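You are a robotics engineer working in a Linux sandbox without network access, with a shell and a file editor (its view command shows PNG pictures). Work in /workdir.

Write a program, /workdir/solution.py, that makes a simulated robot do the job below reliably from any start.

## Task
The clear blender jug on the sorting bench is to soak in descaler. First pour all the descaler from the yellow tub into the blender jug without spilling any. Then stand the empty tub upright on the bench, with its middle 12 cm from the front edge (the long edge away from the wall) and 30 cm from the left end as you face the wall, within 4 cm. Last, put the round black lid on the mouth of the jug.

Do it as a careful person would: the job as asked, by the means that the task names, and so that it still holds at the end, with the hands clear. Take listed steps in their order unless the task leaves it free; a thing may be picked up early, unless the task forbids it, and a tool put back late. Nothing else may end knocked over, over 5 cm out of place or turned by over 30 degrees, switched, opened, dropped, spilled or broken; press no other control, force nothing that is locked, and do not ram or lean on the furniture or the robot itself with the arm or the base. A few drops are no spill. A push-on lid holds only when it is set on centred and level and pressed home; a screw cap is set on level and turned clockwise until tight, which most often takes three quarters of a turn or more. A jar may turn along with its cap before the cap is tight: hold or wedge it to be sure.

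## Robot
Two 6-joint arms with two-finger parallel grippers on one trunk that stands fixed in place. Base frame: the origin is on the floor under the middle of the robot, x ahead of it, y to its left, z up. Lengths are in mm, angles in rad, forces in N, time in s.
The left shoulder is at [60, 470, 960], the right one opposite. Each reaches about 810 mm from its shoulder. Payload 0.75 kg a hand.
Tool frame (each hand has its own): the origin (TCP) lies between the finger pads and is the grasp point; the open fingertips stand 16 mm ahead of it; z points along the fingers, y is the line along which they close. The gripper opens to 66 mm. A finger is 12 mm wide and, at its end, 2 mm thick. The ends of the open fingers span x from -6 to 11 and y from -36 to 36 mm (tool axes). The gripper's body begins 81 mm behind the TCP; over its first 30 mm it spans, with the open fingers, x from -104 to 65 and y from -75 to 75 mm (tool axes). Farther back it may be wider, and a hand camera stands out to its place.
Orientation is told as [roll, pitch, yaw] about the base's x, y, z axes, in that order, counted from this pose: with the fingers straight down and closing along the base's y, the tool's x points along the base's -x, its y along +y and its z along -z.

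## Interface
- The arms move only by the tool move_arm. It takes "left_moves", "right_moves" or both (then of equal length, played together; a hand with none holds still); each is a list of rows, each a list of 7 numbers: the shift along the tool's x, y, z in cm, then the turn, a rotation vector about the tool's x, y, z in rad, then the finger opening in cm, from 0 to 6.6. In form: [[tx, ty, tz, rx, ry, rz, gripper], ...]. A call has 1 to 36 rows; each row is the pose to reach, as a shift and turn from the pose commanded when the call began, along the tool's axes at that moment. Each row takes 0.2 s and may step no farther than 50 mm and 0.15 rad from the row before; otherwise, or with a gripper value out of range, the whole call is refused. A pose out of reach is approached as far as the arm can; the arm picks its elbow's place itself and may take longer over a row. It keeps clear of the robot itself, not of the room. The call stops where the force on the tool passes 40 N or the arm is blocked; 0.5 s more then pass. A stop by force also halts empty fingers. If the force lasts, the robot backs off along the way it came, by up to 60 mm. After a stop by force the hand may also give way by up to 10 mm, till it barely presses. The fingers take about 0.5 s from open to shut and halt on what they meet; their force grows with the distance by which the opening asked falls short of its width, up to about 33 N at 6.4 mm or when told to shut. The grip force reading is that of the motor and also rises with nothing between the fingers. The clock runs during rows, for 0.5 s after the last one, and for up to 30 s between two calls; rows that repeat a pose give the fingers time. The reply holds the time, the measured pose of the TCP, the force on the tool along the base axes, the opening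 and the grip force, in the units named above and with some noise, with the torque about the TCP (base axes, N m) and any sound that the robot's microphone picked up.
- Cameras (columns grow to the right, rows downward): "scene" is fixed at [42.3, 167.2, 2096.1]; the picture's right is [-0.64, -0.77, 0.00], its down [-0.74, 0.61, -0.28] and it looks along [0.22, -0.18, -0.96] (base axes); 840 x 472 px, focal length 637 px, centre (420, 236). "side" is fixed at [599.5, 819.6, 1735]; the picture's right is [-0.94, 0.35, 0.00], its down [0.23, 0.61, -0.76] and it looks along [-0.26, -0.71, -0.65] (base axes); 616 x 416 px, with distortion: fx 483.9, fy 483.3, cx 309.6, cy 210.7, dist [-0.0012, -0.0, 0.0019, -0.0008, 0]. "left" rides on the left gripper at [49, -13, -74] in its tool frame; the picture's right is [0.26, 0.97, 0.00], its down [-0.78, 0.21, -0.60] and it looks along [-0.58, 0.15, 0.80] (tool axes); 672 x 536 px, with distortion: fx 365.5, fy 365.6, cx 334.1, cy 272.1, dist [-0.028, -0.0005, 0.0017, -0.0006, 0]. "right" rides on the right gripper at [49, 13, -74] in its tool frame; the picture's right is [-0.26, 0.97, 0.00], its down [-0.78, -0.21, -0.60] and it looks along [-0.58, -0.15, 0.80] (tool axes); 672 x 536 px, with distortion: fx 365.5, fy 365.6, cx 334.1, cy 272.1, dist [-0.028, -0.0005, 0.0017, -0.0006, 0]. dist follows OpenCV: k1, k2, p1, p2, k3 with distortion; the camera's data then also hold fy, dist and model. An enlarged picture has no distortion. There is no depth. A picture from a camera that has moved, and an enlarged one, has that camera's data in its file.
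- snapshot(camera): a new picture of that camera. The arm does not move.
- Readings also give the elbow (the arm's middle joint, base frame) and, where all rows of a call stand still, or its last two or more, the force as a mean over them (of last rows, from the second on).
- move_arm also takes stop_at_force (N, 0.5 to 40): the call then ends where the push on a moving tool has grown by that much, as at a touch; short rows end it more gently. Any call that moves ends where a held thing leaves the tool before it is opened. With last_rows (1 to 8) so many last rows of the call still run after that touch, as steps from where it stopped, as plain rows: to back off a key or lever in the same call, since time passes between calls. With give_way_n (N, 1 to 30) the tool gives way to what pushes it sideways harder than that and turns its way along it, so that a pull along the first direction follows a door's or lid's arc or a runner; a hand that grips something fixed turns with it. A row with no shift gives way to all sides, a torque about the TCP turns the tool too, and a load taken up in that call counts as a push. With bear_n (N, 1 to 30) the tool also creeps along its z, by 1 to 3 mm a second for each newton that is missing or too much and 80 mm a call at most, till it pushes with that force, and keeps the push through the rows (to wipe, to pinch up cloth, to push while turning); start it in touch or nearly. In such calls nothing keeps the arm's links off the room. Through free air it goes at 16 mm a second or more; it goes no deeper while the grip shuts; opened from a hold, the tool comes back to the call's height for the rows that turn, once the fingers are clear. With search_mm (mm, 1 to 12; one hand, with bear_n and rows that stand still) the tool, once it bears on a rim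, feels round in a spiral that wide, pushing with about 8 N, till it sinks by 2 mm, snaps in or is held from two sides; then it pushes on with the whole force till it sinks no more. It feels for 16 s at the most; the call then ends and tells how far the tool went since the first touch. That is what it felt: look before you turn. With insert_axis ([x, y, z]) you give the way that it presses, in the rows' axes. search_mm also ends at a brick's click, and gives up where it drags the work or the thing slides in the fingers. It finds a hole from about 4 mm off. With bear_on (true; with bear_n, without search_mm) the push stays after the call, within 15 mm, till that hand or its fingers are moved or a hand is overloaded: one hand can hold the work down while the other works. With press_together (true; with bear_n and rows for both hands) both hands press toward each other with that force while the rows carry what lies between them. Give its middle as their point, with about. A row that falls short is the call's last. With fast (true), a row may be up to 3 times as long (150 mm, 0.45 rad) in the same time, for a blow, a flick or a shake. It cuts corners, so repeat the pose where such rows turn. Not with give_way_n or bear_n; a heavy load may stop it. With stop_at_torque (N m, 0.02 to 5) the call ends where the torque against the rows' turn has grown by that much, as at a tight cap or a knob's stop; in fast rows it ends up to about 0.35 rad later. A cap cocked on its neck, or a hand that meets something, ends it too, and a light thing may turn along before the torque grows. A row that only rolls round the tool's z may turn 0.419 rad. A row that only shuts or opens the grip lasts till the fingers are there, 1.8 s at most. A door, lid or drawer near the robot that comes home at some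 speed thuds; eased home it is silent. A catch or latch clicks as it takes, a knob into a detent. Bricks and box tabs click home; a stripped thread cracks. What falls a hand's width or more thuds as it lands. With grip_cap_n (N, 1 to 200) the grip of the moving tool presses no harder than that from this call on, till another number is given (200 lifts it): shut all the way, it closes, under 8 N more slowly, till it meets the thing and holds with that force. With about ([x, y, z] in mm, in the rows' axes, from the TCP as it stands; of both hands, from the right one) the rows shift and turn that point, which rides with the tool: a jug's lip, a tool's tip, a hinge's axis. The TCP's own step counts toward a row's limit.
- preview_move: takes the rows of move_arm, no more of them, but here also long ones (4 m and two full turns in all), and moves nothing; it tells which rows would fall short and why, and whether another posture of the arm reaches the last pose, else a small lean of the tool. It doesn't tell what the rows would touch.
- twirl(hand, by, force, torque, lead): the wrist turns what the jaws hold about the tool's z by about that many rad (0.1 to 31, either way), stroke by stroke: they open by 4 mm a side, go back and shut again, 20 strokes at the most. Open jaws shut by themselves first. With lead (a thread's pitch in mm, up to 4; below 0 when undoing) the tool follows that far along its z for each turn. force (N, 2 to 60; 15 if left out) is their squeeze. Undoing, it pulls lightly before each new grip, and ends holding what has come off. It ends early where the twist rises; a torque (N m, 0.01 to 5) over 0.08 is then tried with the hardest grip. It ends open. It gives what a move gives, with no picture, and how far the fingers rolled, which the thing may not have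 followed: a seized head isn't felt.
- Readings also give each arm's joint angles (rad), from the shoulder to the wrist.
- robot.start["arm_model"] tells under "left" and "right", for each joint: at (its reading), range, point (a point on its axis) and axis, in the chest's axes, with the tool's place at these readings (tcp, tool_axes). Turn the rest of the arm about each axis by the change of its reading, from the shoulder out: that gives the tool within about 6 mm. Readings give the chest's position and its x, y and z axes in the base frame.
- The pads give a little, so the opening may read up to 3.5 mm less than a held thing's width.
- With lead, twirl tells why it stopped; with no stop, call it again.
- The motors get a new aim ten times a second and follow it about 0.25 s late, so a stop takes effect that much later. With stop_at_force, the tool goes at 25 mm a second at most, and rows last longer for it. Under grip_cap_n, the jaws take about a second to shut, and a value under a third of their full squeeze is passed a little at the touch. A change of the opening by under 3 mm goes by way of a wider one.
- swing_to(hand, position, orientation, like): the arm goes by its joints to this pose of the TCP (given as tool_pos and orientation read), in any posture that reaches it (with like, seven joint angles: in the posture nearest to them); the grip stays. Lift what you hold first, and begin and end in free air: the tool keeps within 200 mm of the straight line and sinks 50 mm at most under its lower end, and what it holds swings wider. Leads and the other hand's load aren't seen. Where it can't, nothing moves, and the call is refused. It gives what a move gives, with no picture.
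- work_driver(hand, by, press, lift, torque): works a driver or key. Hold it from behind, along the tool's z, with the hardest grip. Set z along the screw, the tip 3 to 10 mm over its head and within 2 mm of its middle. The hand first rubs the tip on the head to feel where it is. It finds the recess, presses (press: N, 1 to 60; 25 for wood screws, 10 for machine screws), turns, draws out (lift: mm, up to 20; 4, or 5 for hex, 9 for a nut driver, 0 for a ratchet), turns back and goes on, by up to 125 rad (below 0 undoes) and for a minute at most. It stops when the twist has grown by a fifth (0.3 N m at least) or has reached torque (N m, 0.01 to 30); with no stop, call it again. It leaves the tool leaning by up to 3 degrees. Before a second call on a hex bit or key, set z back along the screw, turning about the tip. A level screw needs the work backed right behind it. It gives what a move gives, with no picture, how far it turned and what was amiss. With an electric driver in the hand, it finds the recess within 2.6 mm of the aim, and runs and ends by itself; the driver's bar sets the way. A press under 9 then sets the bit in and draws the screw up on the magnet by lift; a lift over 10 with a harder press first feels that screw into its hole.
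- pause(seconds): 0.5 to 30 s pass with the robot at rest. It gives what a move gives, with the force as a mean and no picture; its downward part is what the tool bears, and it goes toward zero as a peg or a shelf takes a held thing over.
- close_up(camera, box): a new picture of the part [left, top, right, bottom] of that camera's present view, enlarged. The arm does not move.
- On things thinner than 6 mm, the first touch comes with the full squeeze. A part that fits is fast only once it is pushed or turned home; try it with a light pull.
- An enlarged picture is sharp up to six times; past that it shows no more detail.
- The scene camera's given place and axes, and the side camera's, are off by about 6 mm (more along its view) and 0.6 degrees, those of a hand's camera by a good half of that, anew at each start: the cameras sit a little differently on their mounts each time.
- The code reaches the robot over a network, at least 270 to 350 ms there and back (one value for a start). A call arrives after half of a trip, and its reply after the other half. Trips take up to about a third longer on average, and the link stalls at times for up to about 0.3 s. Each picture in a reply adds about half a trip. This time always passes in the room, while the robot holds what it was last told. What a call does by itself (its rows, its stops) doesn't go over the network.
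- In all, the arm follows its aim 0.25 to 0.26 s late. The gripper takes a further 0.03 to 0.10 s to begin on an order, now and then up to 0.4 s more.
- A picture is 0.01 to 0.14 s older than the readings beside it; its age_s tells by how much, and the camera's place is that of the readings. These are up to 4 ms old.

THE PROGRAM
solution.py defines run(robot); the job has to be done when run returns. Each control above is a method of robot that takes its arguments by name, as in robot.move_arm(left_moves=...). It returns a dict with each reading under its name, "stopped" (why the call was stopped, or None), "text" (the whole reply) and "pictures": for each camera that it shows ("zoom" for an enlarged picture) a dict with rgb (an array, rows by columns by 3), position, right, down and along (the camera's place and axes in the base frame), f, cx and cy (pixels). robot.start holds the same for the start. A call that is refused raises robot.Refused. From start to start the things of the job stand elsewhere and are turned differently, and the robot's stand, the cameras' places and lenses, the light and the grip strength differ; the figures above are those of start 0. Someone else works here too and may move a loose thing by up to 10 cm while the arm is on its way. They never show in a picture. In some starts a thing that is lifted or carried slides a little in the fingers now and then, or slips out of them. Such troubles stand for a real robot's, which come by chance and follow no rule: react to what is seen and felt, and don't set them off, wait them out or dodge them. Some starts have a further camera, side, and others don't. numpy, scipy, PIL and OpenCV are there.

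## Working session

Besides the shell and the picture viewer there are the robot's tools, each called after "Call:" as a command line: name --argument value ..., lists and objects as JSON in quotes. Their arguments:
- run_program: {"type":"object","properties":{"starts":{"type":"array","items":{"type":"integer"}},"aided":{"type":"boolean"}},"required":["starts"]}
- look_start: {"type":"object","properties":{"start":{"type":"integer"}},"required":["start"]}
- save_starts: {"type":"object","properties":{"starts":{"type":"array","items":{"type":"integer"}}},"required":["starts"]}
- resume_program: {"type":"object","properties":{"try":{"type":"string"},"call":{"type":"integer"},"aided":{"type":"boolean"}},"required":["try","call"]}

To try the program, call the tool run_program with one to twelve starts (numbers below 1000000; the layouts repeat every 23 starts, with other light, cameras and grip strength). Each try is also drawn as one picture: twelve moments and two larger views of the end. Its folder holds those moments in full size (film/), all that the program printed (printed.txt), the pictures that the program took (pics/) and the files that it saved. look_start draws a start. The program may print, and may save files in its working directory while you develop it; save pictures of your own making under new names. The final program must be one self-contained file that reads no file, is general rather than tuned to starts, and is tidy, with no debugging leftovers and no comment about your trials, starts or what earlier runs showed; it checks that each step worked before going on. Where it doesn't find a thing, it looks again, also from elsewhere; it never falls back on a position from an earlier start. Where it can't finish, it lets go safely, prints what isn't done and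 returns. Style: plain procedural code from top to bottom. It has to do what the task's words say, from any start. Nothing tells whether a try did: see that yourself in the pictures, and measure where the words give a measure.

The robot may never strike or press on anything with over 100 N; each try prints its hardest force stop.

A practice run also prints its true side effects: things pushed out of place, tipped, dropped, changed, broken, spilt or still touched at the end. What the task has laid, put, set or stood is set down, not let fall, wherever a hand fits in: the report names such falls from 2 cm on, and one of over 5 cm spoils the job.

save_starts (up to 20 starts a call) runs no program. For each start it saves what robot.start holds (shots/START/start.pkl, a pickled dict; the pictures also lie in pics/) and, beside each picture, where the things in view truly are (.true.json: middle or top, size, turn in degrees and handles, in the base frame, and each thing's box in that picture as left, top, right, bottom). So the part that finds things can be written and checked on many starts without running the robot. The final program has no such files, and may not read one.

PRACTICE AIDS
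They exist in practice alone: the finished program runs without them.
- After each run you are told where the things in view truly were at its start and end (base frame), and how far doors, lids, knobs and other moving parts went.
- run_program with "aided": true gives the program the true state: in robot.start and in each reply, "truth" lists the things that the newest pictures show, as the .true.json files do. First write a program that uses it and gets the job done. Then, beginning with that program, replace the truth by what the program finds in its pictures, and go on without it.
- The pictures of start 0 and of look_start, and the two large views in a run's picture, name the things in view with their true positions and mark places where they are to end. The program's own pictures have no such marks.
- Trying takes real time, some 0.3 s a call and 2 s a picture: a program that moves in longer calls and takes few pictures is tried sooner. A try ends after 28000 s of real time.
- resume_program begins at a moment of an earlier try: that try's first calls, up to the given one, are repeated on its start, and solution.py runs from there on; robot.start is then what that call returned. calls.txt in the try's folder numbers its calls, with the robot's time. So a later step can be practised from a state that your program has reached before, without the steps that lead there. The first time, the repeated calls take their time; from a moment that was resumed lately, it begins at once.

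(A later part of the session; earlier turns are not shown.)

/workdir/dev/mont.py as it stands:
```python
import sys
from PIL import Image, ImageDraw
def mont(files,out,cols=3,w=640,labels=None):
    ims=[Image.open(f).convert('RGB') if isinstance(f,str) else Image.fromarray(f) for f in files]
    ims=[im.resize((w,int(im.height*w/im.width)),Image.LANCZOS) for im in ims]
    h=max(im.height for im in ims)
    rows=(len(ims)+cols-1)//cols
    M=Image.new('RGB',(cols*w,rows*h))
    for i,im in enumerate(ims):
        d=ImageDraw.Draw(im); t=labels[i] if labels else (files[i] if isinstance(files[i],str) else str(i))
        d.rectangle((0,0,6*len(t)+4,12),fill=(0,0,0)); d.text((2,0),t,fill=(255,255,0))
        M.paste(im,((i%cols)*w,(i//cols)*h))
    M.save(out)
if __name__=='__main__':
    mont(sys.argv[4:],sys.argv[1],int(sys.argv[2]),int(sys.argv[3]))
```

Call:
run_program --starts '[112,113,114,115,116,117,118,119,120,121,122,123]'

```text
start 112: the program ran to its end; ended at 552 s after 219 calls; force stops 0; side effects: none; picture: runs/045_start112/film.png
truly, at the start (base frame, mm): flat cell tub middle [387.0, -142.0, 900.0], turned -100.0 degrees; blender jug middle [377.0, 77.0, 963.0], turned 17.0 degrees; sorting bench top [480.0, -220.0, 860.0], turned -90.0 degrees; blender lid middle [645.0, -97.0, 879.0], turned 55.0 degrees; scrap scale tare button middle [299.0, -450.0, 924.0], slid to -0.0 (shut 0.0, open 2.0); scrap scale middle [403.0, -390.0, 990.0], turned -90.0 degrees; breaker board till switch middle [646.0, -355.0, 1235.0], turned to 44.0 degrees (shut 0.0, open 44.0); breaker board test switch middle [646.0, -305.0, 1235.0], turned to 44.0 degrees (shut 0.0, open 44.0); breaker board motors switch middle [646.0, -255.0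, 1235.0], turned to 44.0 degrees (shut 0.0, open 44.0); workshop light wall switch middle [714.0, -550.0, 1245.0], turned to 44.0 degrees (shut 0.0, open 44.0); breaker board video switch middle [646.0, -205.0, 1235.0], turned to 44.0 degrees (shut 0.0, open 44.0)
truly, at the end (base frame, mm): flat cell tub middle [352.0, -147.0, 900.0], turned -60.0 degrees; blender jug middle [424.0, 30.0, 963.0], turned 15.0 degrees; sorting bench top [480.0, -220.0, 860.0], turned -90.0 degrees; blender lid middle [402.0, 21.0, 1072.0], turned 67.0 degrees; scrap scale tare button middle [299.0, -450.0, 924.0], slid to -0.0 (shut 0.0, open 2.0); scrap scale middle [403.0, -390.0, 990.0], turned -90.0 degrees; breaker board till switch middle [646.0, -355.0, 1235.0], turned to 44.0 degrees (shut 0.0, open 44.0); breaker board test switch middle [646.0, -305.0, 1235.0], turned to 44.0 degrees (shut 0.0, open 44.0); breaker board motors switch middle [646.0, -255.0, 1235.0], turned to 44.0 degrees (shut 0.0, open 44.0); workshop light wall switch middle [714.0, -550.0, 1245.0], turned to 44.0 degrees (shut 0.0, open 44.0); breaker board video switch middle [646.0, -205.0, 1235.0], turned to 44.0 degrees (shut 0.0, open 44.0)
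truly, parts that move: scrap scale tare button slides from 0 (shut) to 2 (open) mm: -0 at the start, -0 to -0 on the way, -0 at the end; breaker board till switch turns from 0 (shut) to 44 (open) degrees: 44 at the start, 44 to 44 on the way, 44 at the end; breaker board test switch turns from 0 (shut) to 44 (open) degrees: 44 at the start, 44 to 44 on the way, 44 at the end; breaker board motors switch turns from 0 (shut) to 44 (open) degrees: 44 at the start, 44 to 44 on the way, 44 at the end; workshop light wall switch turns from 0 (shut) to 44 (open) degrees: 44 at the start, 44 to 44 on the way, 44 at the end; breaker board video switch turns from 0 (shut) to 44 (open) degrees: 44 at the start, 44 to 44 on the way, 44 at the end; breaker board desk switch turns from 0 (shut) to 44 (open) degrees: 44 at the start, 44 to 44 on the way, 44 at the end; breaker board main switch turns from 0 (shut) to 44 (open) degrees: 44 at the start, 44 to 44 on the way, 44 at the end
Trouble: the right camera has lost sight of the lid.

start 113: the program ran to its end; ended at 549 s after 233 calls; force stops 0; side effects: none; picture: runs/045_start113/film.png
truly, at the start (base frame, mm): flat cell tub middle [401.0, -173.0, 900.0], turned -90.0 degrees; blender jug middle [370.0, 74.0, 963.0], turned -83.0 degrees; sorting bench top [530.0, -220.0, 860.0], turned -90.0 degrees; blender lid middle [676.0, -197.0, 879.0], turned -1.0 degrees; scrap scale tare button middle [328.0, -450.0, 924.0], slid to -0.0 (shut 0.0, open 2.0); scrap scale middle [432.0, -390.0, 990.0], turned -90.0 degrees; breaker board till switch middle [696.0, -355.0, 1235.0], turned to 44.0 degrees (shut 0.0, open 44.0); breaker board test switch middle [696.0, -305.0, 1235.0], turned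 to 44.0 degrees (shut 0.0, open 44.0)
truly, at the end (base frame, mm): flat cell tub middle [393.0, -149.0, 900.0], turned -59.0 degrees; blender jug middle [370.0, 74.0, 963.0], turned -83.0 degrees; sorting bench top [530.0, -220.0, 860.0], turned -90.0 degrees; blender lid middle [367.0, 101.0, 1072.0], turned 58.0 degrees; scrap scale tare button middle [328.0, -450.0, 924.0], slid to -0.0 (shut 0.0, open 2.0); scrap scale middle [432.0, -390.0, 990.0], turned -90.0 degrees; breaker board till switch middle [696.0, -355.0, 1235.0], turned to 44.0 degrees (shut 0.0, open 44.0); breaker board test switch middle [696.0, -305.0, 1235.0], turned to 44.0 degrees (shut 0.0, open 44.0)
truly, parts that move: scrap scale tare button slides from 0 (shut) to 2 (open) mm: -0 at the start, -0 to -0 on the way, -0 at the end; breaker board till switch turns from 0 (shut) to 44 (open) degrees: 44 at the start, 44 to 44 on the way, 44 at the end; breaker board test switch turns from 0 (shut) to 44 (open) degrees: 44 at the start, 44 to 44 on the way, 44 at the end; breaker board motors switch turns from 0 (shut) to 44 (open) degrees: 44 at the start, 44 to 44 on the way, 44 at the end; breaker board video switch turns from 0 (shut) to 44 (open) degrees: 44 at the start, 44 to 44 on the way, 44 at the end; breaker board desk switch turns from 0 (shut) to 44 (open) degrees: 44 at the start, 44 to 44 on the way, 44 at the end; breaker board main switch turns from 0 (shut) to 44 (open) degrees: 44 at the start, 44 to 44 on the way, 44 at the end
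Trouble: the left arm stopped: stopped in row 1 (left hand): the held thing left the tool; the commanded pose is now the measured one.

start 114: the program ran to its end; ended at 542 s after 226 calls; force stops 0; side effects: none; picture: runs/045_start114/film.png
truly, at the start (base frame, mm): flat cell tub middle [387.0, -112.0, 900.0], turned -78.0 degrees; blender jug middle [310.0, 117.0, 963.0], turned -61.0 degrees; sorting bench top [480.0, -170.0, 860.0], turned -90.0 degrees; blender lid middle [603.0, 10.0, 879.0], turned 157.0 degrees; scrap scale tare button middle [272.0, -400.0, 924.0], slid to -0.0 (shut 0.0, open 2.0); scrap scale middle [376.0, -340.0, 990.0], turned -90.0 degrees; breaker board till switch middle [646.0, -305.0, 1235.0], turned to 44.0 degrees (shut 0.0, open 44.0); breaker board test switch middle [646.0, -255.0, 1235.0], turned to 44.0 degrees (shut 0.0, open 44.0); workshop light wall switch middle [714.0, -500.0, 1245.0], turned to 44.0 degrees (shut 0.0, open 44.0); breaker board motors switch middle [646.0, -205.0, 1235.0], turned to 44.0 degrees (shut 0.0, open 44.0)
truly, at the end (base frame, mm): flat cell tub middle [341.0, -103.0, 900.0], turned -40.0 degrees; blender jug middle [310.0, 117.0, 963.0], turned -61.0 degrees; sorting bench top [480.0, -170.0, 860.0], turned -90.0 degrees; blender lid middle [298.0, 139.0, 1072.0], turned 93.0 degrees; scrap scale tare button middle [272.0, -400.0, 924.0], slid to -0.0 (shut 0.0, open 2.0); scrap scale middle [376.0, -340.0, 990.0], turned -90.0 degrees; breaker board till switch middle [646.0, -305.0, 1235.0], turned to 44.0 degrees (shut 0.0, open 44.0); breaker board test switch middle [646.0, -255.0, 1235.0], turned to 44.0 degrees (shut 0.0, open 44.0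); workshop light wall switch middle [714.0, -500.0, 1245.0], turned to 44.0 degrees (shut 0.0, open 44.0); breaker board motors switch middle [646.0, -205.0, 1235.0], turned to 44.0 degrees (shut 0.0, open 44.0)
truly, parts that move: scrap scale tare button slides from 0 (shut) to 2 (open) mm: -0 at the start, -0 to -0 on the way, -0 at the end; breaker board till switch turns from 0 (shut) to 44 (open) degrees: 44 at the start, 44 to 44 on the way, 44 at the end; breaker board test switch turns from 0 (shut) to 44 (open) degrees: 44 at the start, 44 to 44 on the way, 44 at the end; workshop light wall switch turns from 0 (shut) to 44 (open) degrees: 44 at the start, 44 to 44 on the way, 44 at the end; breaker board motors switch turns from 0 (shut) to 44 (open) degrees: 44 at the start, 44 to 44 on the way, 44 at the end; breaker board video switch turns from 0 (shut) to 44 (open) degrees: 44 at the start, 44 to 44 on the way, 44 at the end; breaker board desk switch turns from 0 (shut) to 44 (open) degrees: 44 at the start, 44 to 44 on the way, 44 at the end; breaker board main switch turns from 0 (shut) to 44 (open) degrees: 44 at the start, 44 to 44 on the way, 44 at the end
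Trouble: the right arm stopped: stopped in row 9 (right hand): the held thing left the tool; the commanded pose is now the measured one.

start 115: the program ran to its end; ended at 380 s after 163 calls; force stops 0; side effects: none; picture: runs/045_start115/film.png
truly, at the start (base frame, mm): flat cell tub middle [383.0, -68.0, 900.0], turned -4.0 degrees; blender jug middle [341.0, 164.0, 963.0], turned -47.0 degrees; sorting bench top [480.0, -120.0, 860.0], turned -90.0 degrees; blender lid middle [646.0, 76.0, 879.0], turned -120.0 degrees; scrap scale tare button middle [239.0, -350.0, 924.0], slid to -0.0 (shut 0.0, open 2.0); scrap scale middle [343.0, -290.0, 990.0], turned -90.0 degrees; breaker board till switch middle [646.0, -255.0, 1235.0], turned to 44.0 degrees (shut 0.0, open 44.0); workshop light wall switch middle [714.0, -450.0, 1245.0], turned to 44.0 degrees (shut 0.0, open 44.0); ball bearing middle [503.0, 214.0, 864.0], turned -6.0 degrees; breaker board test switch middle [646.0, -205.0, 1235.0], turned to 44.0 degrees (shut 0.0, open 44.0)
truly, at the end (base frame, mm): flat cell tub middle [350.0, -65.0, 900.0], turned 10.0 degrees; blender jug middle [374.0, 78.0, 963.0], turned -61.0 degrees; sorting bench top [480.0, -120.0, 860.0], turned -90.0 degrees; blender lid middle [364.0, 100.0, 1072.0], turned -140.0 degrees; scrap scale tare button middle [239.0, -350.0, 924.0], slid to -0.0 (shut 0.0, open 2.0); scrap scale middle [343.0, -290.0, 990.0], turned -90.0 degrees; breaker board till switch middle [646.0, -255.0, 1235.0], turned to 44.0 degrees (shut 0.0, open 44.0); workshop light wall switch middle [714.0, -450.0, 1245.0], turned to 44.0 degrees (shut 0.0, open 44.0); ball bearing middle [503.0, 214.0, 864.0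], turned -6.0 degrees; breaker board test switch middle [646.0, -205.0, 1235.0], turned to 44.0 degrees (shut 0.0, open 44.0)
truly, parts that move: scrap scale tare button slides from 0 (shut) to 2 (open) mm: -0 at the start, -0 to -0 on the way, -0 at the end; breaker board till switch turns from 0 (shut) to 44 (open) degrees: 44 at the start, 44 to 44 on the way, 44 at the end; workshop light wall switch turns from 0 (shut) to 44 (open) degrees: 44 at the start, 44 to 44 on the way, 44 at the end; breaker board test switch turns from 0 (shut) to 44 (open) degrees: 44 at the start, 44 to 44 on the way, 44 at the end; breaker board main switch turns from 0 (shut) to 44 (open) degrees: 44 at the start, 44 to 44 on the way, 44 at the end; breaker board desk switch turns from 0 (shut) to 44 (open) degrees: 44 at the start, 44 to 44 on the way, 44 at the end; breaker board video switch turns from 0 (shut) to 44 (open) degrees: 44 at the start, 44 to 44 on the way, 44 at the end; breaker board motors switch turns from 0 (shut) to 44 (open) degrees: 44 at the start, 44 to 44 on the way, 44 at the end
Trouble: the lid does not sit in the mouth of the jug.
Trouble: the cameras do not show the jug.

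start 116: the program ran to its end; ended at 419 s after 161 calls; force stops 0; side effects: none; picture: runs/045_start116/film.png
truly, at the start (base frame, mm): flat cell tub middle [336.0, -175.0, 900.0], turned 11.0 degrees; blender jug middle [340.0, 50.0, 963.0], turned -158.0 degrees; sorting bench top [480.0, -220.0, 860.0], turned -90.0 degrees; blender lid middle [631.0, -14.0, 879.0], turned -91.0 degrees; scrap scale tare button middle [294.0, -450.0, 924.0], slid to -0.0 (shut 0.0, open 2.0); scrap scale middle [398.0, -390.0, 990.0], turned -90.0 degrees; breaker board motors switch middle [646.0, -255.0, 1235.0], turned to 44.0 degrees (shut 0.0, open 44.0); breaker board video switch middle [646.0, -205.0, 1235.0], turned to 44.0 degrees (shut 0.0, open 44.0)
truly, at the end (base frame, mm): flat cell tub middle [361.0, -144.0, 900.0], turned 20.0 degrees; blender jug middle [340.0, 49.0, 963.0], turned -158.0 degrees; sorting bench top [480.0, -220.0, 860.0], turned -90.0 degrees; blender lid middle [366.0, 59.0, 1072.0], turned -51.0 degrees; scrap scale tare button middle [294.0, -450.0, 924.0], slid to -0.0 (shut 0.0, open 2.0); scrap scale middle [398.0, -390.0, 990.0], turned -90.0 degrees; breaker board motors switch middle [646.0, -255.0, 1235.0], turned to 44.0 degrees (shut 0.0, open 44.0); breaker board video switch middle [646.0, -205.0, 1235.0], turned to 44.0 degrees (shut 0.0, open 44.0)
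truly, parts that move: scrap scale tare button slides from 0 (shut) to 2 (open) mm: -0 at the start, -0 to -0 on the way, -0 at the end; breaker board motors switch turns from 0 (shut) to 44 (open) degrees: 44 at the start, 44 to 44 on the way, 44 at the end; breaker board video switch turns from 0 (shut) to 44 (open) degrees: 44 at the start, 44 to 44 on the way, 44 at the end; breaker board desk switch turns from 0 (shut) to 44 (open) degrees: 44 at the start, 44 to 44 on the way, 44 at the end; breaker board main switch turns from 0 (shut) to 44 (open) degrees: 44 at the start, 44 to 44 on the way, 44 at the end

start 117: the program ran to its end; ended at 402 s after 162 calls; force stops 0; side effects: none; picture: runs/045_start117/film.png
truly, at the start (base frame, mm): flat cell tub middle [476.0, -200.0, 900.0], turned 0.0 degrees; blender jug middle [449.0, -4.0, 963.0], turned -56.0 degrees; sorting bench top [530.0, -270.0, 860.0], turned -90.0 degrees; blender lid middle [653.0, -109.0, 879.0], turned 173.0 degrees; scrap scale tare button middle [327.0, -500.0, 924.0], slid to -0.0 (shut 0.0, open 2.0); scrap scale middle [431.0, -440.0, 990.0], turned -90.0 degrees; breaker board test switch middle [696.0, -355.0, 1235.0], turned to 44.0 degrees (shut 0.0, open 44.0); breaker board motors switch middle [696.0, -305.0, 1235.0], turned to 44.0 degrees (shut 0.0, open 44.0)
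truly, at the end (base frame, mm): flat cell tub middle [410.0, -204.0, 900.0], turned 0.0 degrees; blender jug middle [449.0, -4.0, 963.0], turned -56.0 degrees; sorting bench top [530.0, -270.0, 860.0], turned -90.0 degrees; blender lid middle [436.0, 19.0, 1072.0], turned 162.0 degrees; scrap scale tare button middle [327.0, -500.0, 924.0], slid to -0.0 (shut 0.0, open 2.0); scrap scale middle [431.0, -440.0, 990.0], turned -90.0 degrees; breaker board test switch middle [696.0, -355.0, 1235.0], turned to 44.0 degrees (shut 0.0, open 44.0); breaker board motors switch middle [696.0, -305.0, 1235.0], turned to 44.0 degrees (shut 0.0, open 44.0)
truly, parts that move: scrap scale tare button slides from 0 (shut) to 2 (open) mm: -0 at the start, -0 to -0 on the way, -0 at the end; breaker board test switch turns from 0 (shut) to 44 (open) degrees: 44 at the start, 44 to 44 on the way, 44 at the end; breaker board motors switch turns from 0 (shut) to 44 (open) degrees: 44 at the start, 44 to 44 on the way, 44 at the end; breaker board video switch turns from 0 (shut) to 44 (open) degrees: 44 at the start, 44 to 44 on the way, 44 at the end; breaker board desk switch turns from 0 (shut) to 44 (open) degrees: 44 at the start, 44 to 44 on the way, 44 at the end; breaker board main switch turns from 0 (shut) to 44 (open) degrees: 44 at the start, 44 to 44 on the way, 44 at the end

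start 118: the program ran to its end; ended at 346 s after 158 calls; force stops 0; side effects: none; picture: runs/045_start118/film.png
truly, at the start (base frame, mm): flat cell tub middle [543.0, -93.0, 900.0], turned 0.0 degrees; blender jug middle [415.0, 78.0, 963.0], turned -1.0 degrees; sorting bench top [707.0, -28.0, 860.0], turned -45.0 degrees; blender lid middle [715.0, 197.0, 879.0], turned -158.0 degrees; ball bearing middle [482.0, 219.0, 864.0], turned 39.0 degrees
truly, at the end (base frame, mm): flat cell tub middle [550.0, -70.0, 900.0], turned -31.0 degrees; blender jug middle [415.0, 78.0, 963.0], turned -1.0 degrees; sorting bench top [707.0, -28.0, 860.0], turned -45.0 degrees; blender lid middle [389.0, 76.0, 1072.0], turned -170.0 degrees; ball bearing middle [482.0, 219.0, 864.0], turned 39.0 degrees
truly, parts that move: scrap scale tare button slides from 0 (shut) to 2 (open) mm: -0 at the start, -0 to -0 on the way, -0 at the end; breaker board main switch turns from 0 (shut) to 44 (open) degrees: 44 at the start, 44 to 44 on the way, 44 at the end; breaker board desk switch turns from 0 (shut) to 44 (open) degrees: 44 at the start, 44 to 44 on the way, 44 at the end; breaker board video switch turns from 0 (shut) to 44 (open) degrees: 44 at the start, 44 to 44 on the way, 44 at the end; breaker board motors switch turns from 0 (shut) to 44 (open) degrees: 44 at the start, 44 to 44 on the way, 44 at the end; breaker board test switch turns from 0 (shut) to 44 (open) degrees: 44 at the start, 44 to 44 on the way, 44 at the end; breaker board till switch turns from 0 (shut) to 44 (open) degrees: 44 at the start, 44 to 44 on the way, 44 at the end

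start 119: the program ran to its end; ended at 369 s after 152 calls; force stops 0; side effects: none; picture: runs/045_start119/film.png
truly, at the start (base frame, mm): flat cell tub middle [291.0, -97.0, 900.0], turned 33.0 degrees; blender jug middle [359.0, 114.0, 963.0], turned -53.0 degrees; sorting bench top [480.0, -170.0, 860.0], turned -90.0 degrees; blender lid middle [614.0, -91.0, 879.0], turned -60.0 degrees; scrap scale tare button middle [264.0, -400.0, 924.0], slid to -0.0 (shut 0.0, open 2.0); scrap scale middle [368.0, -340.0, 990.0], turned -90.0 degrees; breaker board till switch middle [646.0, -305.0, 1235.0], turned to 44.0 degrees (shut 0.0, open 44.0); breaker board test switch middle [646.0, -255.0, 1235.0], turned to 44.0 degrees (shut 0.0, open 44.0); breaker board motors switch middle [646.0, -205.0, 1235.0], turned to 44.0 degrees (shut 0.0, open 44.0)
truly, at the end (base frame, mm): flat cell tub middle [350.0, -101.0, 900.0], turned 30.0 degrees; blender jug middle [359.0, 114.0, 963.0], turned -53.0 degrees; sorting bench top [480.0, -170.0, 860.0], turned -90.0 degrees; blender lid middle [346.0, 134.0, 1072.0], turned 30.0 degrees; scrap scale tare button middle [264.0, -400.0, 924.0], slid to -0.0 (shut 0.0, open 2.0); scrap scale middle [368.0, -340.0, 990.0], turned -90.0 degrees; breaker board till switch middle [646.0, -305.0, 1235.0], turned to 44.0 degrees (shut 0.0, open 44.0); breaker board test switch middle [646.0, -255.0, 1235.0], turned to 44.0 degrees (shut 0.0, open 44.0); breaker board motors switch middle [646.0, -205.0, 1235.0], turned to 44.0 degrees (shut 0.0, open 44.0)
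truly, parts that move: scrap scale tare button slides from 0 (shut) to 2 (open) mm: -0 at the start, -0 to -0 on the way, -0 at the end; breaker board till switch turns from 0 (shut) to 44 (open) degrees: 44 at the start, 44 to 44 on the way, 44 at the end; breaker board test switch turns from 0 (shut) to 44 (open) degrees: 44 at the start, 44 to 44 on the way, 44 at the end; breaker board motors switch turns from 0 (shut) to 44 (open) degrees: 44 at the start, 44 to 44 on the way, 44 at the end; breaker board main switch turns from 0 (shut) to 44 (open) degrees: 44 at the start, 44 to 44 on the way, 44 at the end; breaker board desk switch turns from 0 (shut) to 44 (open) degrees: 44 at the start, 44 to 44 on the way, 44 at the end; breaker board video switch turns from 0 (shut) to 44 (open) degrees: 44 at the start, 44 to 44 on the way, 44 at the end; workshop light wall switch turns from 0 (shut) to 44 (open) degrees: 44 at the start, 44 to 44 on the way, 44 at the end

start 120: the program ran to its end; ended at 526 s after 212 calls; force stops 1, the hardest at 40 N; side effects: spilled 1 ml, and the words allow no drop; picture: runs/045_start120/film.png
truly, at the start (base frame, mm): flat cell tub middle [315.0, -145.0, 900.0], turned -86.0 degrees; blender jug middle [353.0, 59.0, 963.0], turned -64.0 degrees; sorting bench top [480.0, -220.0, 860.0], turned -90.0 degrees; blender lid middle [589.0, -127.0, 879.0], turned 148.0 degrees; scrap scale tare button middle [293.0, -450.0, 924.0], slid to -0.0 (shut 0.0, open 2.0); scrap scale middle [397.0, -390.0, 990.0], turned -90.0 degrees
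truly, at the end (base frame, mm): flat cell tub middle [350.0, -166.0, 900.0], turned -11.0 degrees; blender jug middle [324.0, -12.0, 963.0], turned -65.0 degrees; sorting bench top [480.0, -220.0, 860.0], turned -90.0 degrees; blender lid middle [314.0, 12.0, 1072.0], turned -129.0 degrees; scrap scale tare button middle [293.0, -450.0, 924.0], slid to -0.0 (shut 0.0, open 2.0); scrap scale middle [397.0, -390.0, 990.0], turned -90.0 degrees
truly, parts that move: scrap scale tare button slides from 0 (shut) to 2 (open) mm: -0 at the start, -0 to -0 on the way, -0 at the end
Trouble: the left arm stopped: stopped in row 8 (left hand): the force on the tool passed its limit at 40 N (the readings are from after the stop); the commanded pose is now the measured one.

start 121: the program ran to its end; ended at 744 s after 237 calls; force stops 0; side effects: none; picture: runs/045_start121/film.png
truly, at the start (base frame, mm): flat cell tub middle [389.0, -109.0, 900.0], turned 105.0 degrees; blender jug middle [351.0, 59.0, 963.0], turned 178.0 degrees; sorting bench top [530.0, -170.0, 860.0], turned -90.0 degrees; blender lid middle [681.0, -94.0, 879.0], turned -27.0 degrees; scrap scale tare button middle [292.0, -400.0, 924.0], slid to -0.0 (shut 0.0, open 2.0); scrap scale middle [396.0, -340.0, 990.0], turned -90.0 degrees; breaker board till switch middle [696.0, -305.0, 1235.0], turned to 44.0 degrees (shut 0.0, open 44.0)
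truly, at the end (base frame, mm): flat cell tub middle [392.0, -105.0, 900.0], turned -140.0 degrees; blender jug middle [351.0, 59.0, 963.0], turned 178.0 degrees; sorting bench top [530.0, -170.0, 860.0], turned -90.0 degrees; blender lid middle [374.0, 58.0, 1072.0], turned -13.0 degrees; scrap scale tare button middle [292.0, -400.0, 924.0], slid to -0.0 (shut 0.0, open 2.0); scrap scale middle [396.0, -340.0, 990.0], turned -90.0 degrees; breaker board till switch middle [696.0, -305.0, 1235.0], turned to 44.0 degrees (shut 0.0, open 44.0)
truly, parts that move: scrap scale tare button slides from 0 (shut) to 2 (open) mm: -0 at the start, -0 to -0 on the way, -0 at the end; breaker board till switch turns from 0 (shut) to 44 (open) degrees: 44 at the start, 44 to 44 on the way, 44 at the end; breaker board desk switch turns from 0 (shut) to 44 (open) degrees: 44 at the start, 44 to 44 on the way, 44 at the end; breaker board video switch turns from 0 (shut) to 44 (open) degrees: 44 at the start, 44 to 44 on the way, 44 at the end; breaker board main switch turns from 0 (shut) to 44 (open) degrees: 44 at the start, 44 to 44 on the way, 44 at the end; breaker board motors switch turns from 0 (shut) to 44 (open) degrees: 44 at the start, 44 to 44 on the way, 44 at the end; breaker board test switch turns from 0 (shut) to 44 (open) degrees: 44 at the start, 44 to 44 on the way, 44 at the end; workshop light wall switch turns from 0 (shut) to 44 (open) degrees: 44 at the start, 44 to 44 on the way, 44 at the end
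Trouble: the right arm stopped: stopped in row 1 (right hand): the held thing left the tool; the commanded pose is now the measured one.

start 122: the program ran to its end; ended at 545 s after 239 calls; force stops 0; side effects: none; picture: runs/045_start122/film.png
truly, at the start (base frame, mm): flat cell tub middle [453.0, -203.0, 900.0], turned 87.0 degrees; blender jug middle [397.0, -4.0, 963.0], turned -48.0 degrees; sorting bench top [530.0, -270.0, 860.0], turned -90.0 degrees; blender lid middle [631.0, -189.0, 879.0], turned 52.0 degrees; scrap scale tare button middle [332.0, -500.0, 924.0], slid to -0.0 (shut 0.0, open 2.0); scrap scale middle [436.0, -440.0, 990.0], turned -90.0 degrees
truly, at the end (base frame, mm): flat cell tub middle [410.0, -194.0, 900.0], turned 122.0 degrees; blender jug middle [397.0, -4.0, 963.0], turned -48.0 degrees; sorting bench top [530.0, -270.0, 860.0], turned -90.0 degrees; blender lid middle [381.0, 16.0, 1072.0], turned 103.0 degrees; scrap scale tare button middle [332.0, -500.0, 924.0], slid to -0.0 (shut 0.0, open 2.0); scrap scale middle [436.0, -440.0, 990.0], turned -90.0 degrees
truly, parts that move: scrap scale tare button slides from 0 (shut) to 2 (open) mm: -0 at the start, -0 to -0 on the way, -0 at the end; breaker board desk switch turns from 0 (shut) to 44 (open) degrees: 44 at the start, 44 to 44 on the way, 44 at the end; breaker board video switch turns from 0 (shut) to 44 (open) degrees: 44 at the start, 44 to 44 on the way, 44 at the end; breaker board main switch turns from 0 (shut) to 44 (open) degrees: 44 at the start, 44 to 44 on the way, 44 at the end
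Trouble: the right arm stopped: stopped in row 10 (right hand): the held thing left the tool; the commanded pose is now the measured one.

start 123: the program ran to its end; ended at 399 s after 154 calls; force stops 0; side effects: none; picture: runs/045_start123/film.png
truly, at the start (base frame, mm): flat cell tub middle [324.0, -166.0, 900.0], turned 118.0 degrees; blender jug middle [371.0, 39.0, 963.0], turned -20.0 degrees; sorting bench top [480.0, -220.0, 860.0], turned -90.0 degrees; blender lid middle [618.0, -50.0, 879.0], turned -94.0 degrees; scrap scale tare button middle [287.0, -450.0, 924.0], slid to -0.0 (shut 0.0, open 2.0); scrap scale middle [391.0, -390.0, 990.0], turned -90.0 degrees; breaker board till switch middle [646.0, -355.0, 1235.0], turned to 44.0 degrees (shut 0.0, open 44.0); breaker board test switch middle [646.0, -305.0, 1235.0], turned to 44.0 degrees (shut 0.0, open 44.0); breaker board motors switch middle [646.0, -255.0, 1235.0], turned to 44.0 degrees (shut 0.0, open 44.0); workshop light wall switch middle [714.0, -550.0, 1245.0], turned to 44.0 degrees (shut 0.0, open 44.0); breaker board video switch middle [646.0, -205.0, 1235.0], turned to 44.0 degrees (shut 0.0, open 44.0)
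truly, at the end (base frame, mm): flat cell tub middle [346.0, -153.0, 900.0], turned 130.0 degrees; blender jug middle [371.0, 39.0, 963.0], turned -20.0 degrees; sorting bench top [480.0, -220.0, 860.0], turned -90.0 degrees; blender lid middle [349.0, 48.0, 1072.0], turned -95.0 degrees; scrap scale tare button middle [287.0, -450.0, 924.0], slid to -0.0 (shut 0.0, open 2.0); scrap scale middle [391.0, -390.0, 990.0], turned -90.0 degrees; breaker board till switch middle [646.0, -355.0, 1235.0], turned to 44.0 degrees (shut 0.0, open 44.0); breaker board test switch middle [646.0, -305.0, 1235.0], turned to 44.0 degrees (shut 0.0, open 44.0); breaker board motors switch middle [646.0, -255.0, 1235.0], turned to 44.0 degrees (shut 0.0, open 44.0); workshop light wall switch middle [714.0, -550.0, 1245.0], turned to 44.0 degrees (shut 0.0, open 44.0); breaker board video switch middle [646.0, -205.0, 1235.0], turned to 44.0 degrees (shut 0.0, open 44.0)
truly, parts that move: scrap scale tare button slides from 0 (shut) to 2 (open) mm: -0 at the start, -0 to -0 on the way, -0 at the end; breaker board till switch turns from 0 (shut) to 44 (open) degrees: 44 at the start, 44 to 44 on the way, 44 at the end; breaker board test switch turns from 0 (shut) to 44 (open) degrees: 44 at the start, 44 to 44 on the way, 44 at the end; breaker board motors switch turns from 0 (shut) to 44 (open) degrees: 44 at the start, 44 to 44 on the way, 44 at the end; workshop light wall switch turns from 0 (shut) to 44 (open) degrees: 44 at the start, 44 to 44 on the way, 44 at the end; breaker board video switch turns from 0 (shut) to 44 (open) degrees: 44 at the start, 44 to 44 on the way, 44 at the end; breaker board main switch turns from 0 (shut) to 44 (open) degrees: 44 at the start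, 44 to 44 on the way, 44 at the end; breaker board desk switch turns from 0 (shut) to 44 (open) degrees: 44 at the start, 44 to 44 on the way, 44 at the end
```

```bash
cd /workdir; for s in 113 114 121 122 120 115; do echo == $s; cat runs/045_start$s/printed.txt | cut -c1-120; ls runs/045_start$s/film | tr '\n' ' '; echo; done; awk '{printf "%s:%s:%s ", $1,$2,substr($4,1,2)}' runs/045_start120/calls.txt; ls runs/045_start120/pics/*.png | xargs -n1 basename | tr '\n' ' '
```

```text
== 113
Trouble: the left arm stopped: stopped in row 1 (left hand): the held thing left the tool; the commanded pose is now the
00_0s.png 01_51s.png 02_70s.png 03_93s.png 04_140s.png 05_164s.png 06_236s.png 07_284s.png 08_355s.png 09_428s.png 10_486s.png 11_549s.png 
== 114
Trouble: the right arm stopped: stopped in row 9 (right hand): the held thing left the tool; the commanded pose is now t
00_0s.png 01_47s.png 02_71s.png 03_102s.png 04_146s.png 05_185s.png 06_251s.png 07_309s.png 08_368s.png 09_425s.png 10_492s.png 11_542s.png 
== 121
Trouble: the right arm stopped: stopped in row 1 (right hand): the held thing left the tool; the commanded pose is now t
00_0s.png 01_52s.png 02_72s.png 03_123s.png 04_145s.png 05_246s.png 06_294s.png 07_428s.png 08_502s.png 09_608s.png 10_681s.png 11_744s.png 
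== 122
Trouble: the right arm stopped: stopped in row 10 (right hand): the held thing left the tool; the commanded pose is now 
00_0s.png 01_49s.png 02_73s.png 03_90s.png 04_132s.png 05_178s.png 06_234s.png 07_278s.png 08_368s.png 09_393s.png 10_490s.png 11_545s.png 
== 120
Trouble: the left arm stopped: stopped in row 8 (left hand): the force on the tool passed its limit at 40 N (the reading
00_0s.png 01_42s.png 02_61s.png 03_83s.png 04_131s.png 05_164s.png 06_228s.png 07_287s.png 08_358s.png 09_409s.png 10_472s.png 11_526s.png 
== 115
Trouble: the lid does not sit in the mouth of the jug.
Trouble: the cameras do not show the jug.
00_0s.png 01_45s.png 02_62s.png 03_96s.png 04_122s.png 05_146s.png 06_179s.png 07_240s.png 08_257s.png 09_317s.png 10_358s.png 11_380s.png 
1:1.1:sn 2:1.8:cl 3:8.8:cl 4:10.4:cl 5:36.5:mo 6:38.0:mo 7:38.4:cl 8:39.0:sn 9:41.8:mo 10:43.3:mo 11:45.0:mo 12:45.4:sn 13:47.6:mo 14:47.9:sn 15:49.8:mo 16:50.2:sn 17:52.2:mo 18:54.0:mo 19:54.4:sn 20:56.8:mo 21:57.2:sn 22:57.9:cl 23:60.6:mo 24:65.2:mo 25:65.5:sn 26:66.2:cl 27:68.2:mo 28:69.7:mo 29:70.8:mo 30:71.8:mo 31:72.9:mo 32:73.9:mo 33:75.0:mo 34:76.2:mo 35:77.3:mo 36:78.3:mo 37:79.4:mo 38:80.5:mo 39:81.6:mo 40:82.6:mo 41:84.5:mo 42:86.0:mo 43:89.2:mo 44:95.4:mo 45:97.0:mo 46:97.3:sn 47:97.9:cl 48:99.2:cl 49:100.6:cl 50:130.7:mo 51:137.4:mo 52:138.8:mo 53:139.2:cl 54:140.1:sn 55:144.4:mo 56:154.5:mo 57:162.1:mo 58:163.6:mo 59:163.9:sn 60:164.5:cl 61:165.6:cl 62:166.9:cl 63:203.5:mo 64:210.1:mo 65:211.6:mo 66:211.9:cl 67:212.7:sn 68:216.4:mo 69:217.9:mo 70:219.5:mo 71:219.9:sn 72:222.1:mo 73:222.5:sn 74:224.3:mo 75:224.6:sn 76:226.6:mo 77:228.4:mo 78:228.8:sn 79:231.4:mo 80:231.7:sn 81:232.6:cl 82:255.3:mo 83:265.6:mo 84:272.3:mo 85:279.0:mo 86:285.7:mo 87:286.1:sn 88:287.2:cl 89:288.1:cl 90:291.1:mo 91:295.4:mo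 92:295.7:sn 93:296.5:cl 94:297.3:cl 95:299.4:mo 96:302.3:mo 97:302.7:sn 98:303.5:cl 99:304.3:cl 100:306.3:mo 101:311.6:mo 102:311.9:sn 103:312.8:cl 104:318.4:mo 105:318.8:sn 106:319.6:cl 107:326.9:mo 108:327.2:sn 109:328.0:cl 110:333.7:mo 111:339.1:mo 112:344.0:pa 113:344.4:sn 114:345.1:cl 115:347.0:mo 116:352.6:mo 117:358.4:mo 118:358.8:sn 119:359.5:cl 120:361.3:mo 121:371.8:mo 122:376.9:mo 123:377.2:sn 124:378.0:cl 125:379.9:mo 126:381.0:mo 127:382.0:mo 128:383.1:mo 129:384.2:mo 130:385.2:mo 131:386.3:mo 132:387.4:mo 133:388.4:mo 134:389.5:mo 135:390.6:mo 136:391.6:mo 137:393.5:mo 138:394.9:mo 139:398.1:mo 140:405.6:mo 141:407.0:mo 142:407.4:sn 143:407.9:cl 144:408.6:cl 145:409.4:sn 146:410.1:cl 147:411.5:cl 148:422.6:mo 149:424.1:mo 150:424.5:cl 151:425.2:sn 152:428.6:mo 153:430.0:mo 154:431.7:mo 155:432.0:sn 156:434.4:mo 157:434.8:sn 158:436.7:mo 159:437.1:sn 160:439.0:mo 161:440.6:mo 162:442.5:mo 163:442.9:sn 164:445.4:mo 165:446.9:mo 166:447.3:sn 167:448.2:cl 168:450.3:mo 169:459.6:mo 170:465.1:mo 171:465.5:sn 172:466.4:cl 173:470.6:mo 174:470.9:sn 175:471.7:cl 176:472.2:sn 177:473.0:cl 178:474.1:cl 179:475.7:cl 180:477.7:mo 181:479.2:mo 182:480.7:mo 183:482.2:mo 184:483.7:mo 185:485.2:mo 186:486.6:mo 187:488.1:mo 188:488.6:cl 189:490.5:mo 190:492.1:mo 191:493.5:mo 192:493.9:cl 193:495.4:mo 194:496.7:mo 195:497.7:mo 196:499.0:mo 197:500.2:mo 198:501.3:mo 199:502.3:mo 200:503.5:mo 201:504.5:mo 202:505.6:mo 203:506.7:mo 204:508.6:mo 205:510.0:mo 206:513.1:mo 207:521.0:mo 208:522.5:mo 209:522.9:cl 210:524.3:cl 211:525.2:sn 212:525.8:cl 000_left.png 000_right.png 000_scene.png 000_side.png 001_scene.png 002_zoom.png 003_zoom.png 005_zoom.png 009_zoom.png 010_right.png 015_right.png 018_right.png 020_right.png 024_right.png 026_right.png 027_zoom.png 031_right.png 032_zoom.png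 058_scene.png 059_zoom.png 060_zoom.png 061_zoom.png 067_zoom.png 068_left.png 075_scene.png 076_zoom.png 077_zoom.png 078_zoom.png 083_zoom.png 084_right.png 089_right.png 091_right.png 093_right.png 097_right.png 099_right.png 100_zoom.png 108_right.png 109_zoom.png 111_zoom.png 114_right.png 115_zoom.png 116_zoom.png 119_right.png 121_zoom.png 122_zoom.png 125_right.png 126_zoom.png 128_right.png 130_zoom.png 132_right.png 133_zoom.png 138_right.png 139_zoom.png 144_right.png 145_zoom.png 149_right.png 150_zoom.png 170_scene.png 171_zoom.png 172_zoom.png 173_scene.png 174_zoom.png 175_zoom.png 178_zoom.png 179_right.png 184_right.png 186_right.png 188_right.png 192_right.png 195_right.png 196_zoom.png 201_right.png 202_zoom.png 204_right.png 205_zoom.png 206_scene.png 207_zoom.png 208_zoom.png 209_zoom.png 218_zoom.png 222_zoom.png 240_zoom.png 241_zoom.png 243_scene.png 244_zoom.png 
```

View /workdir/runs/045_start120/film.png

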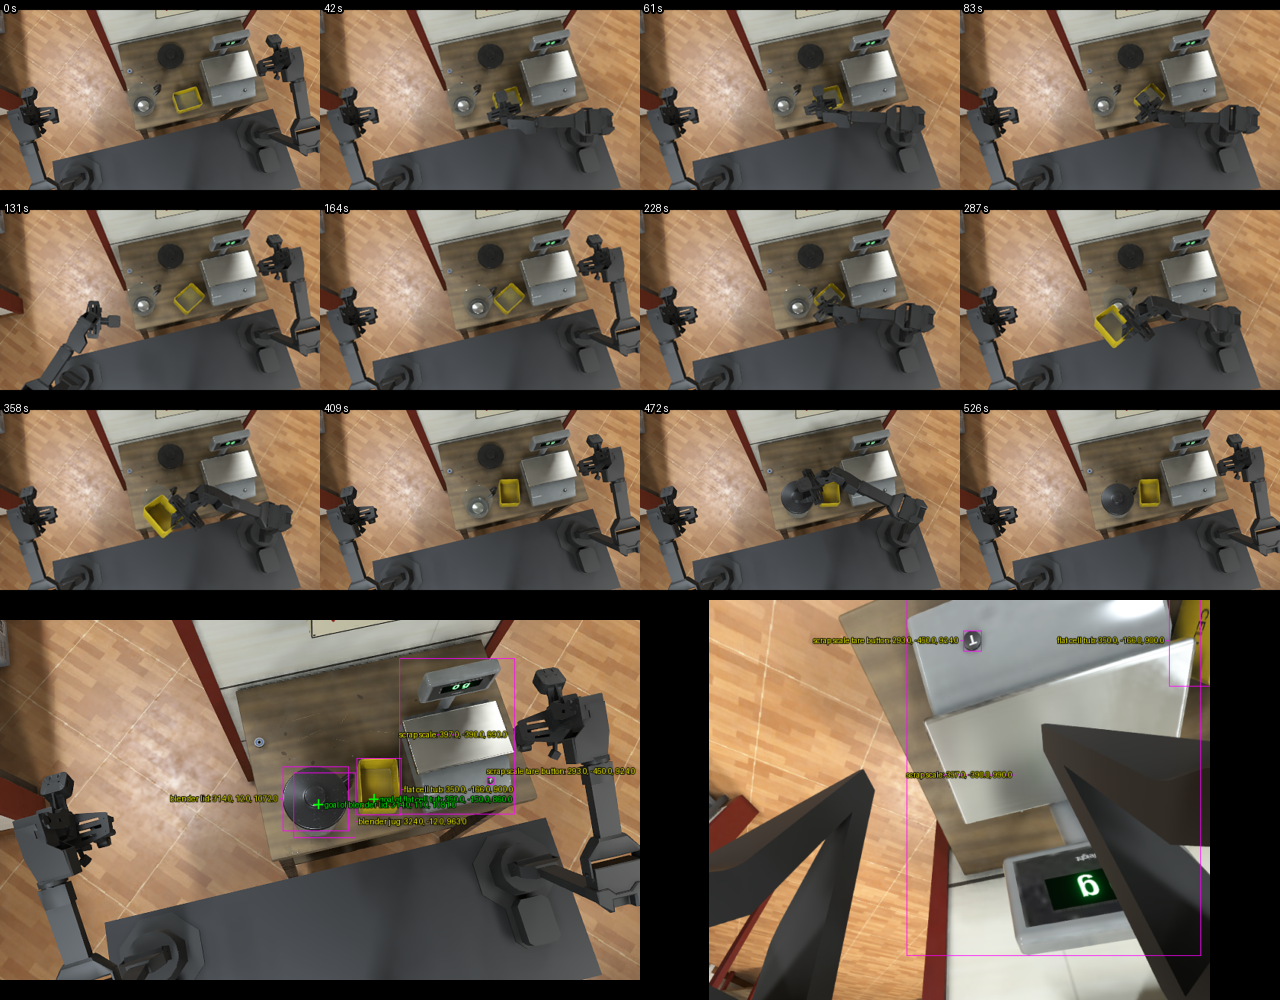

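```bash
cd /workdir; P=runs/045_start120/pics; python3 dev/mont.py out/m1.png 4 480 $P/060_zoom.png $P/067_zoom.png $P/068_left.png $P/076_zoom.png $P/083_zoom.png $P/100_zoom.png $P/109_zoom.png $P/115_zoom.png $P/121_zoom.png $P/126_zoom.png $P/130_zoom.png $P/133_zoom.png $P/139_zoom.png $P/145_zoom.png $P/171_zoom.png $P/174_zoom.png
```

```text
(no output)
```

View /workdir/out/m1.png

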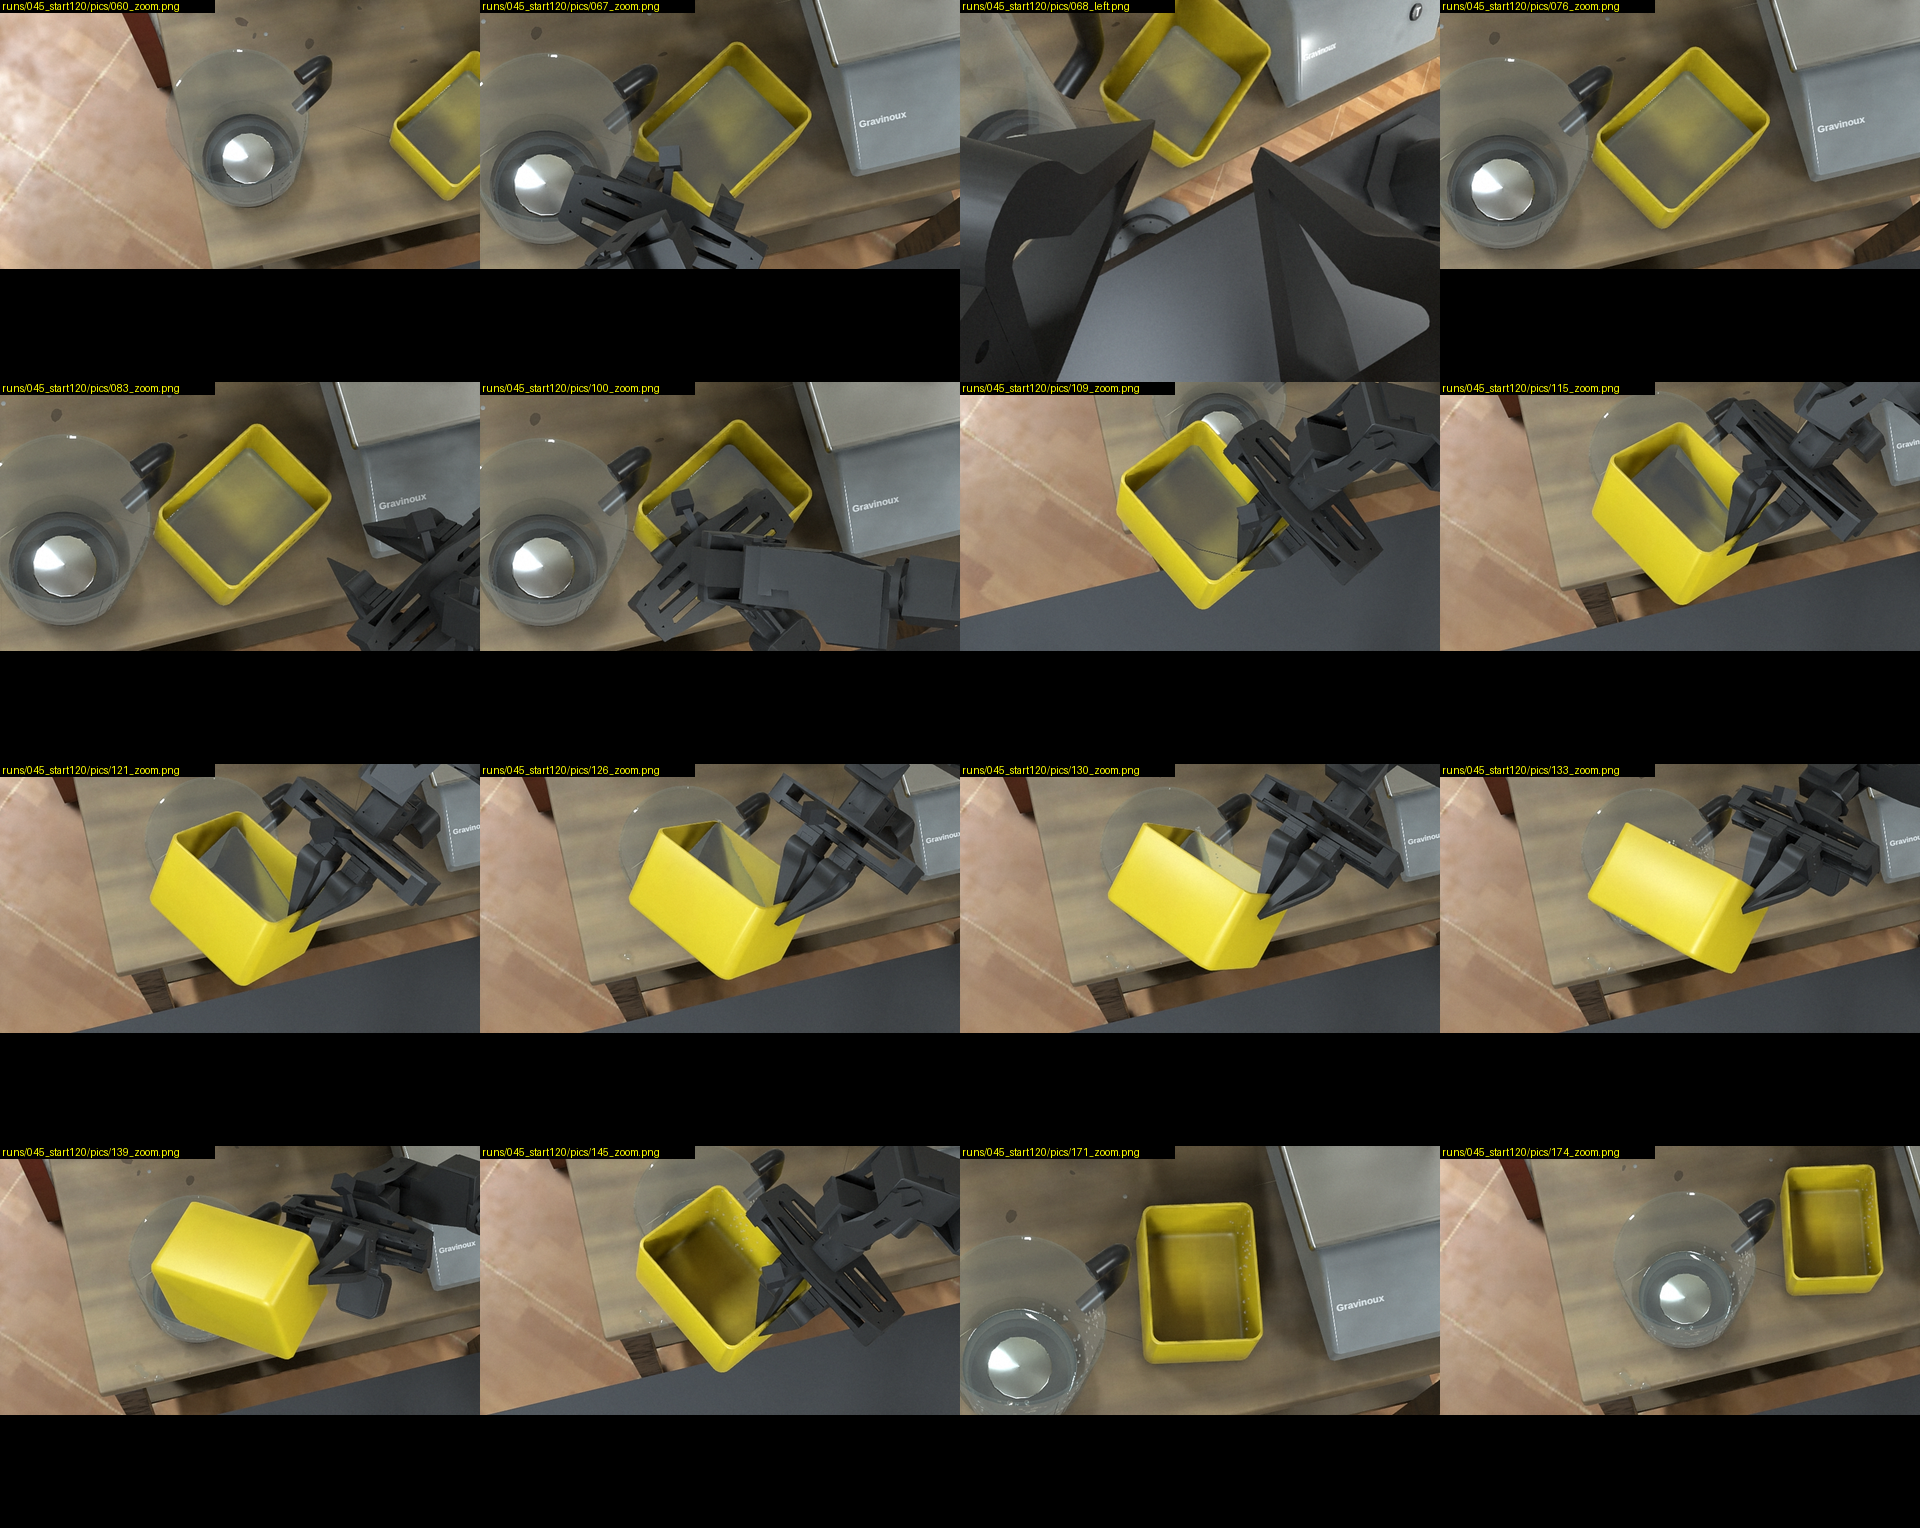

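```bash
cd /workdir; P=runs/045_start120/pics; python3 dev/mont.py out/m1.png 2 900 $P/121_zoom.png $P/126_zoom.png $P/130_zoom.png $P/174_zoom.png; python3 - <<'E'
from PIL import Image
print(Image.open('/workdir/runs/045_start120/pics/126_zoom.png').size, Image.open('/workdir/out/m1.png').size)
E
```

```text
(840, 472) (1800, 1010)
```

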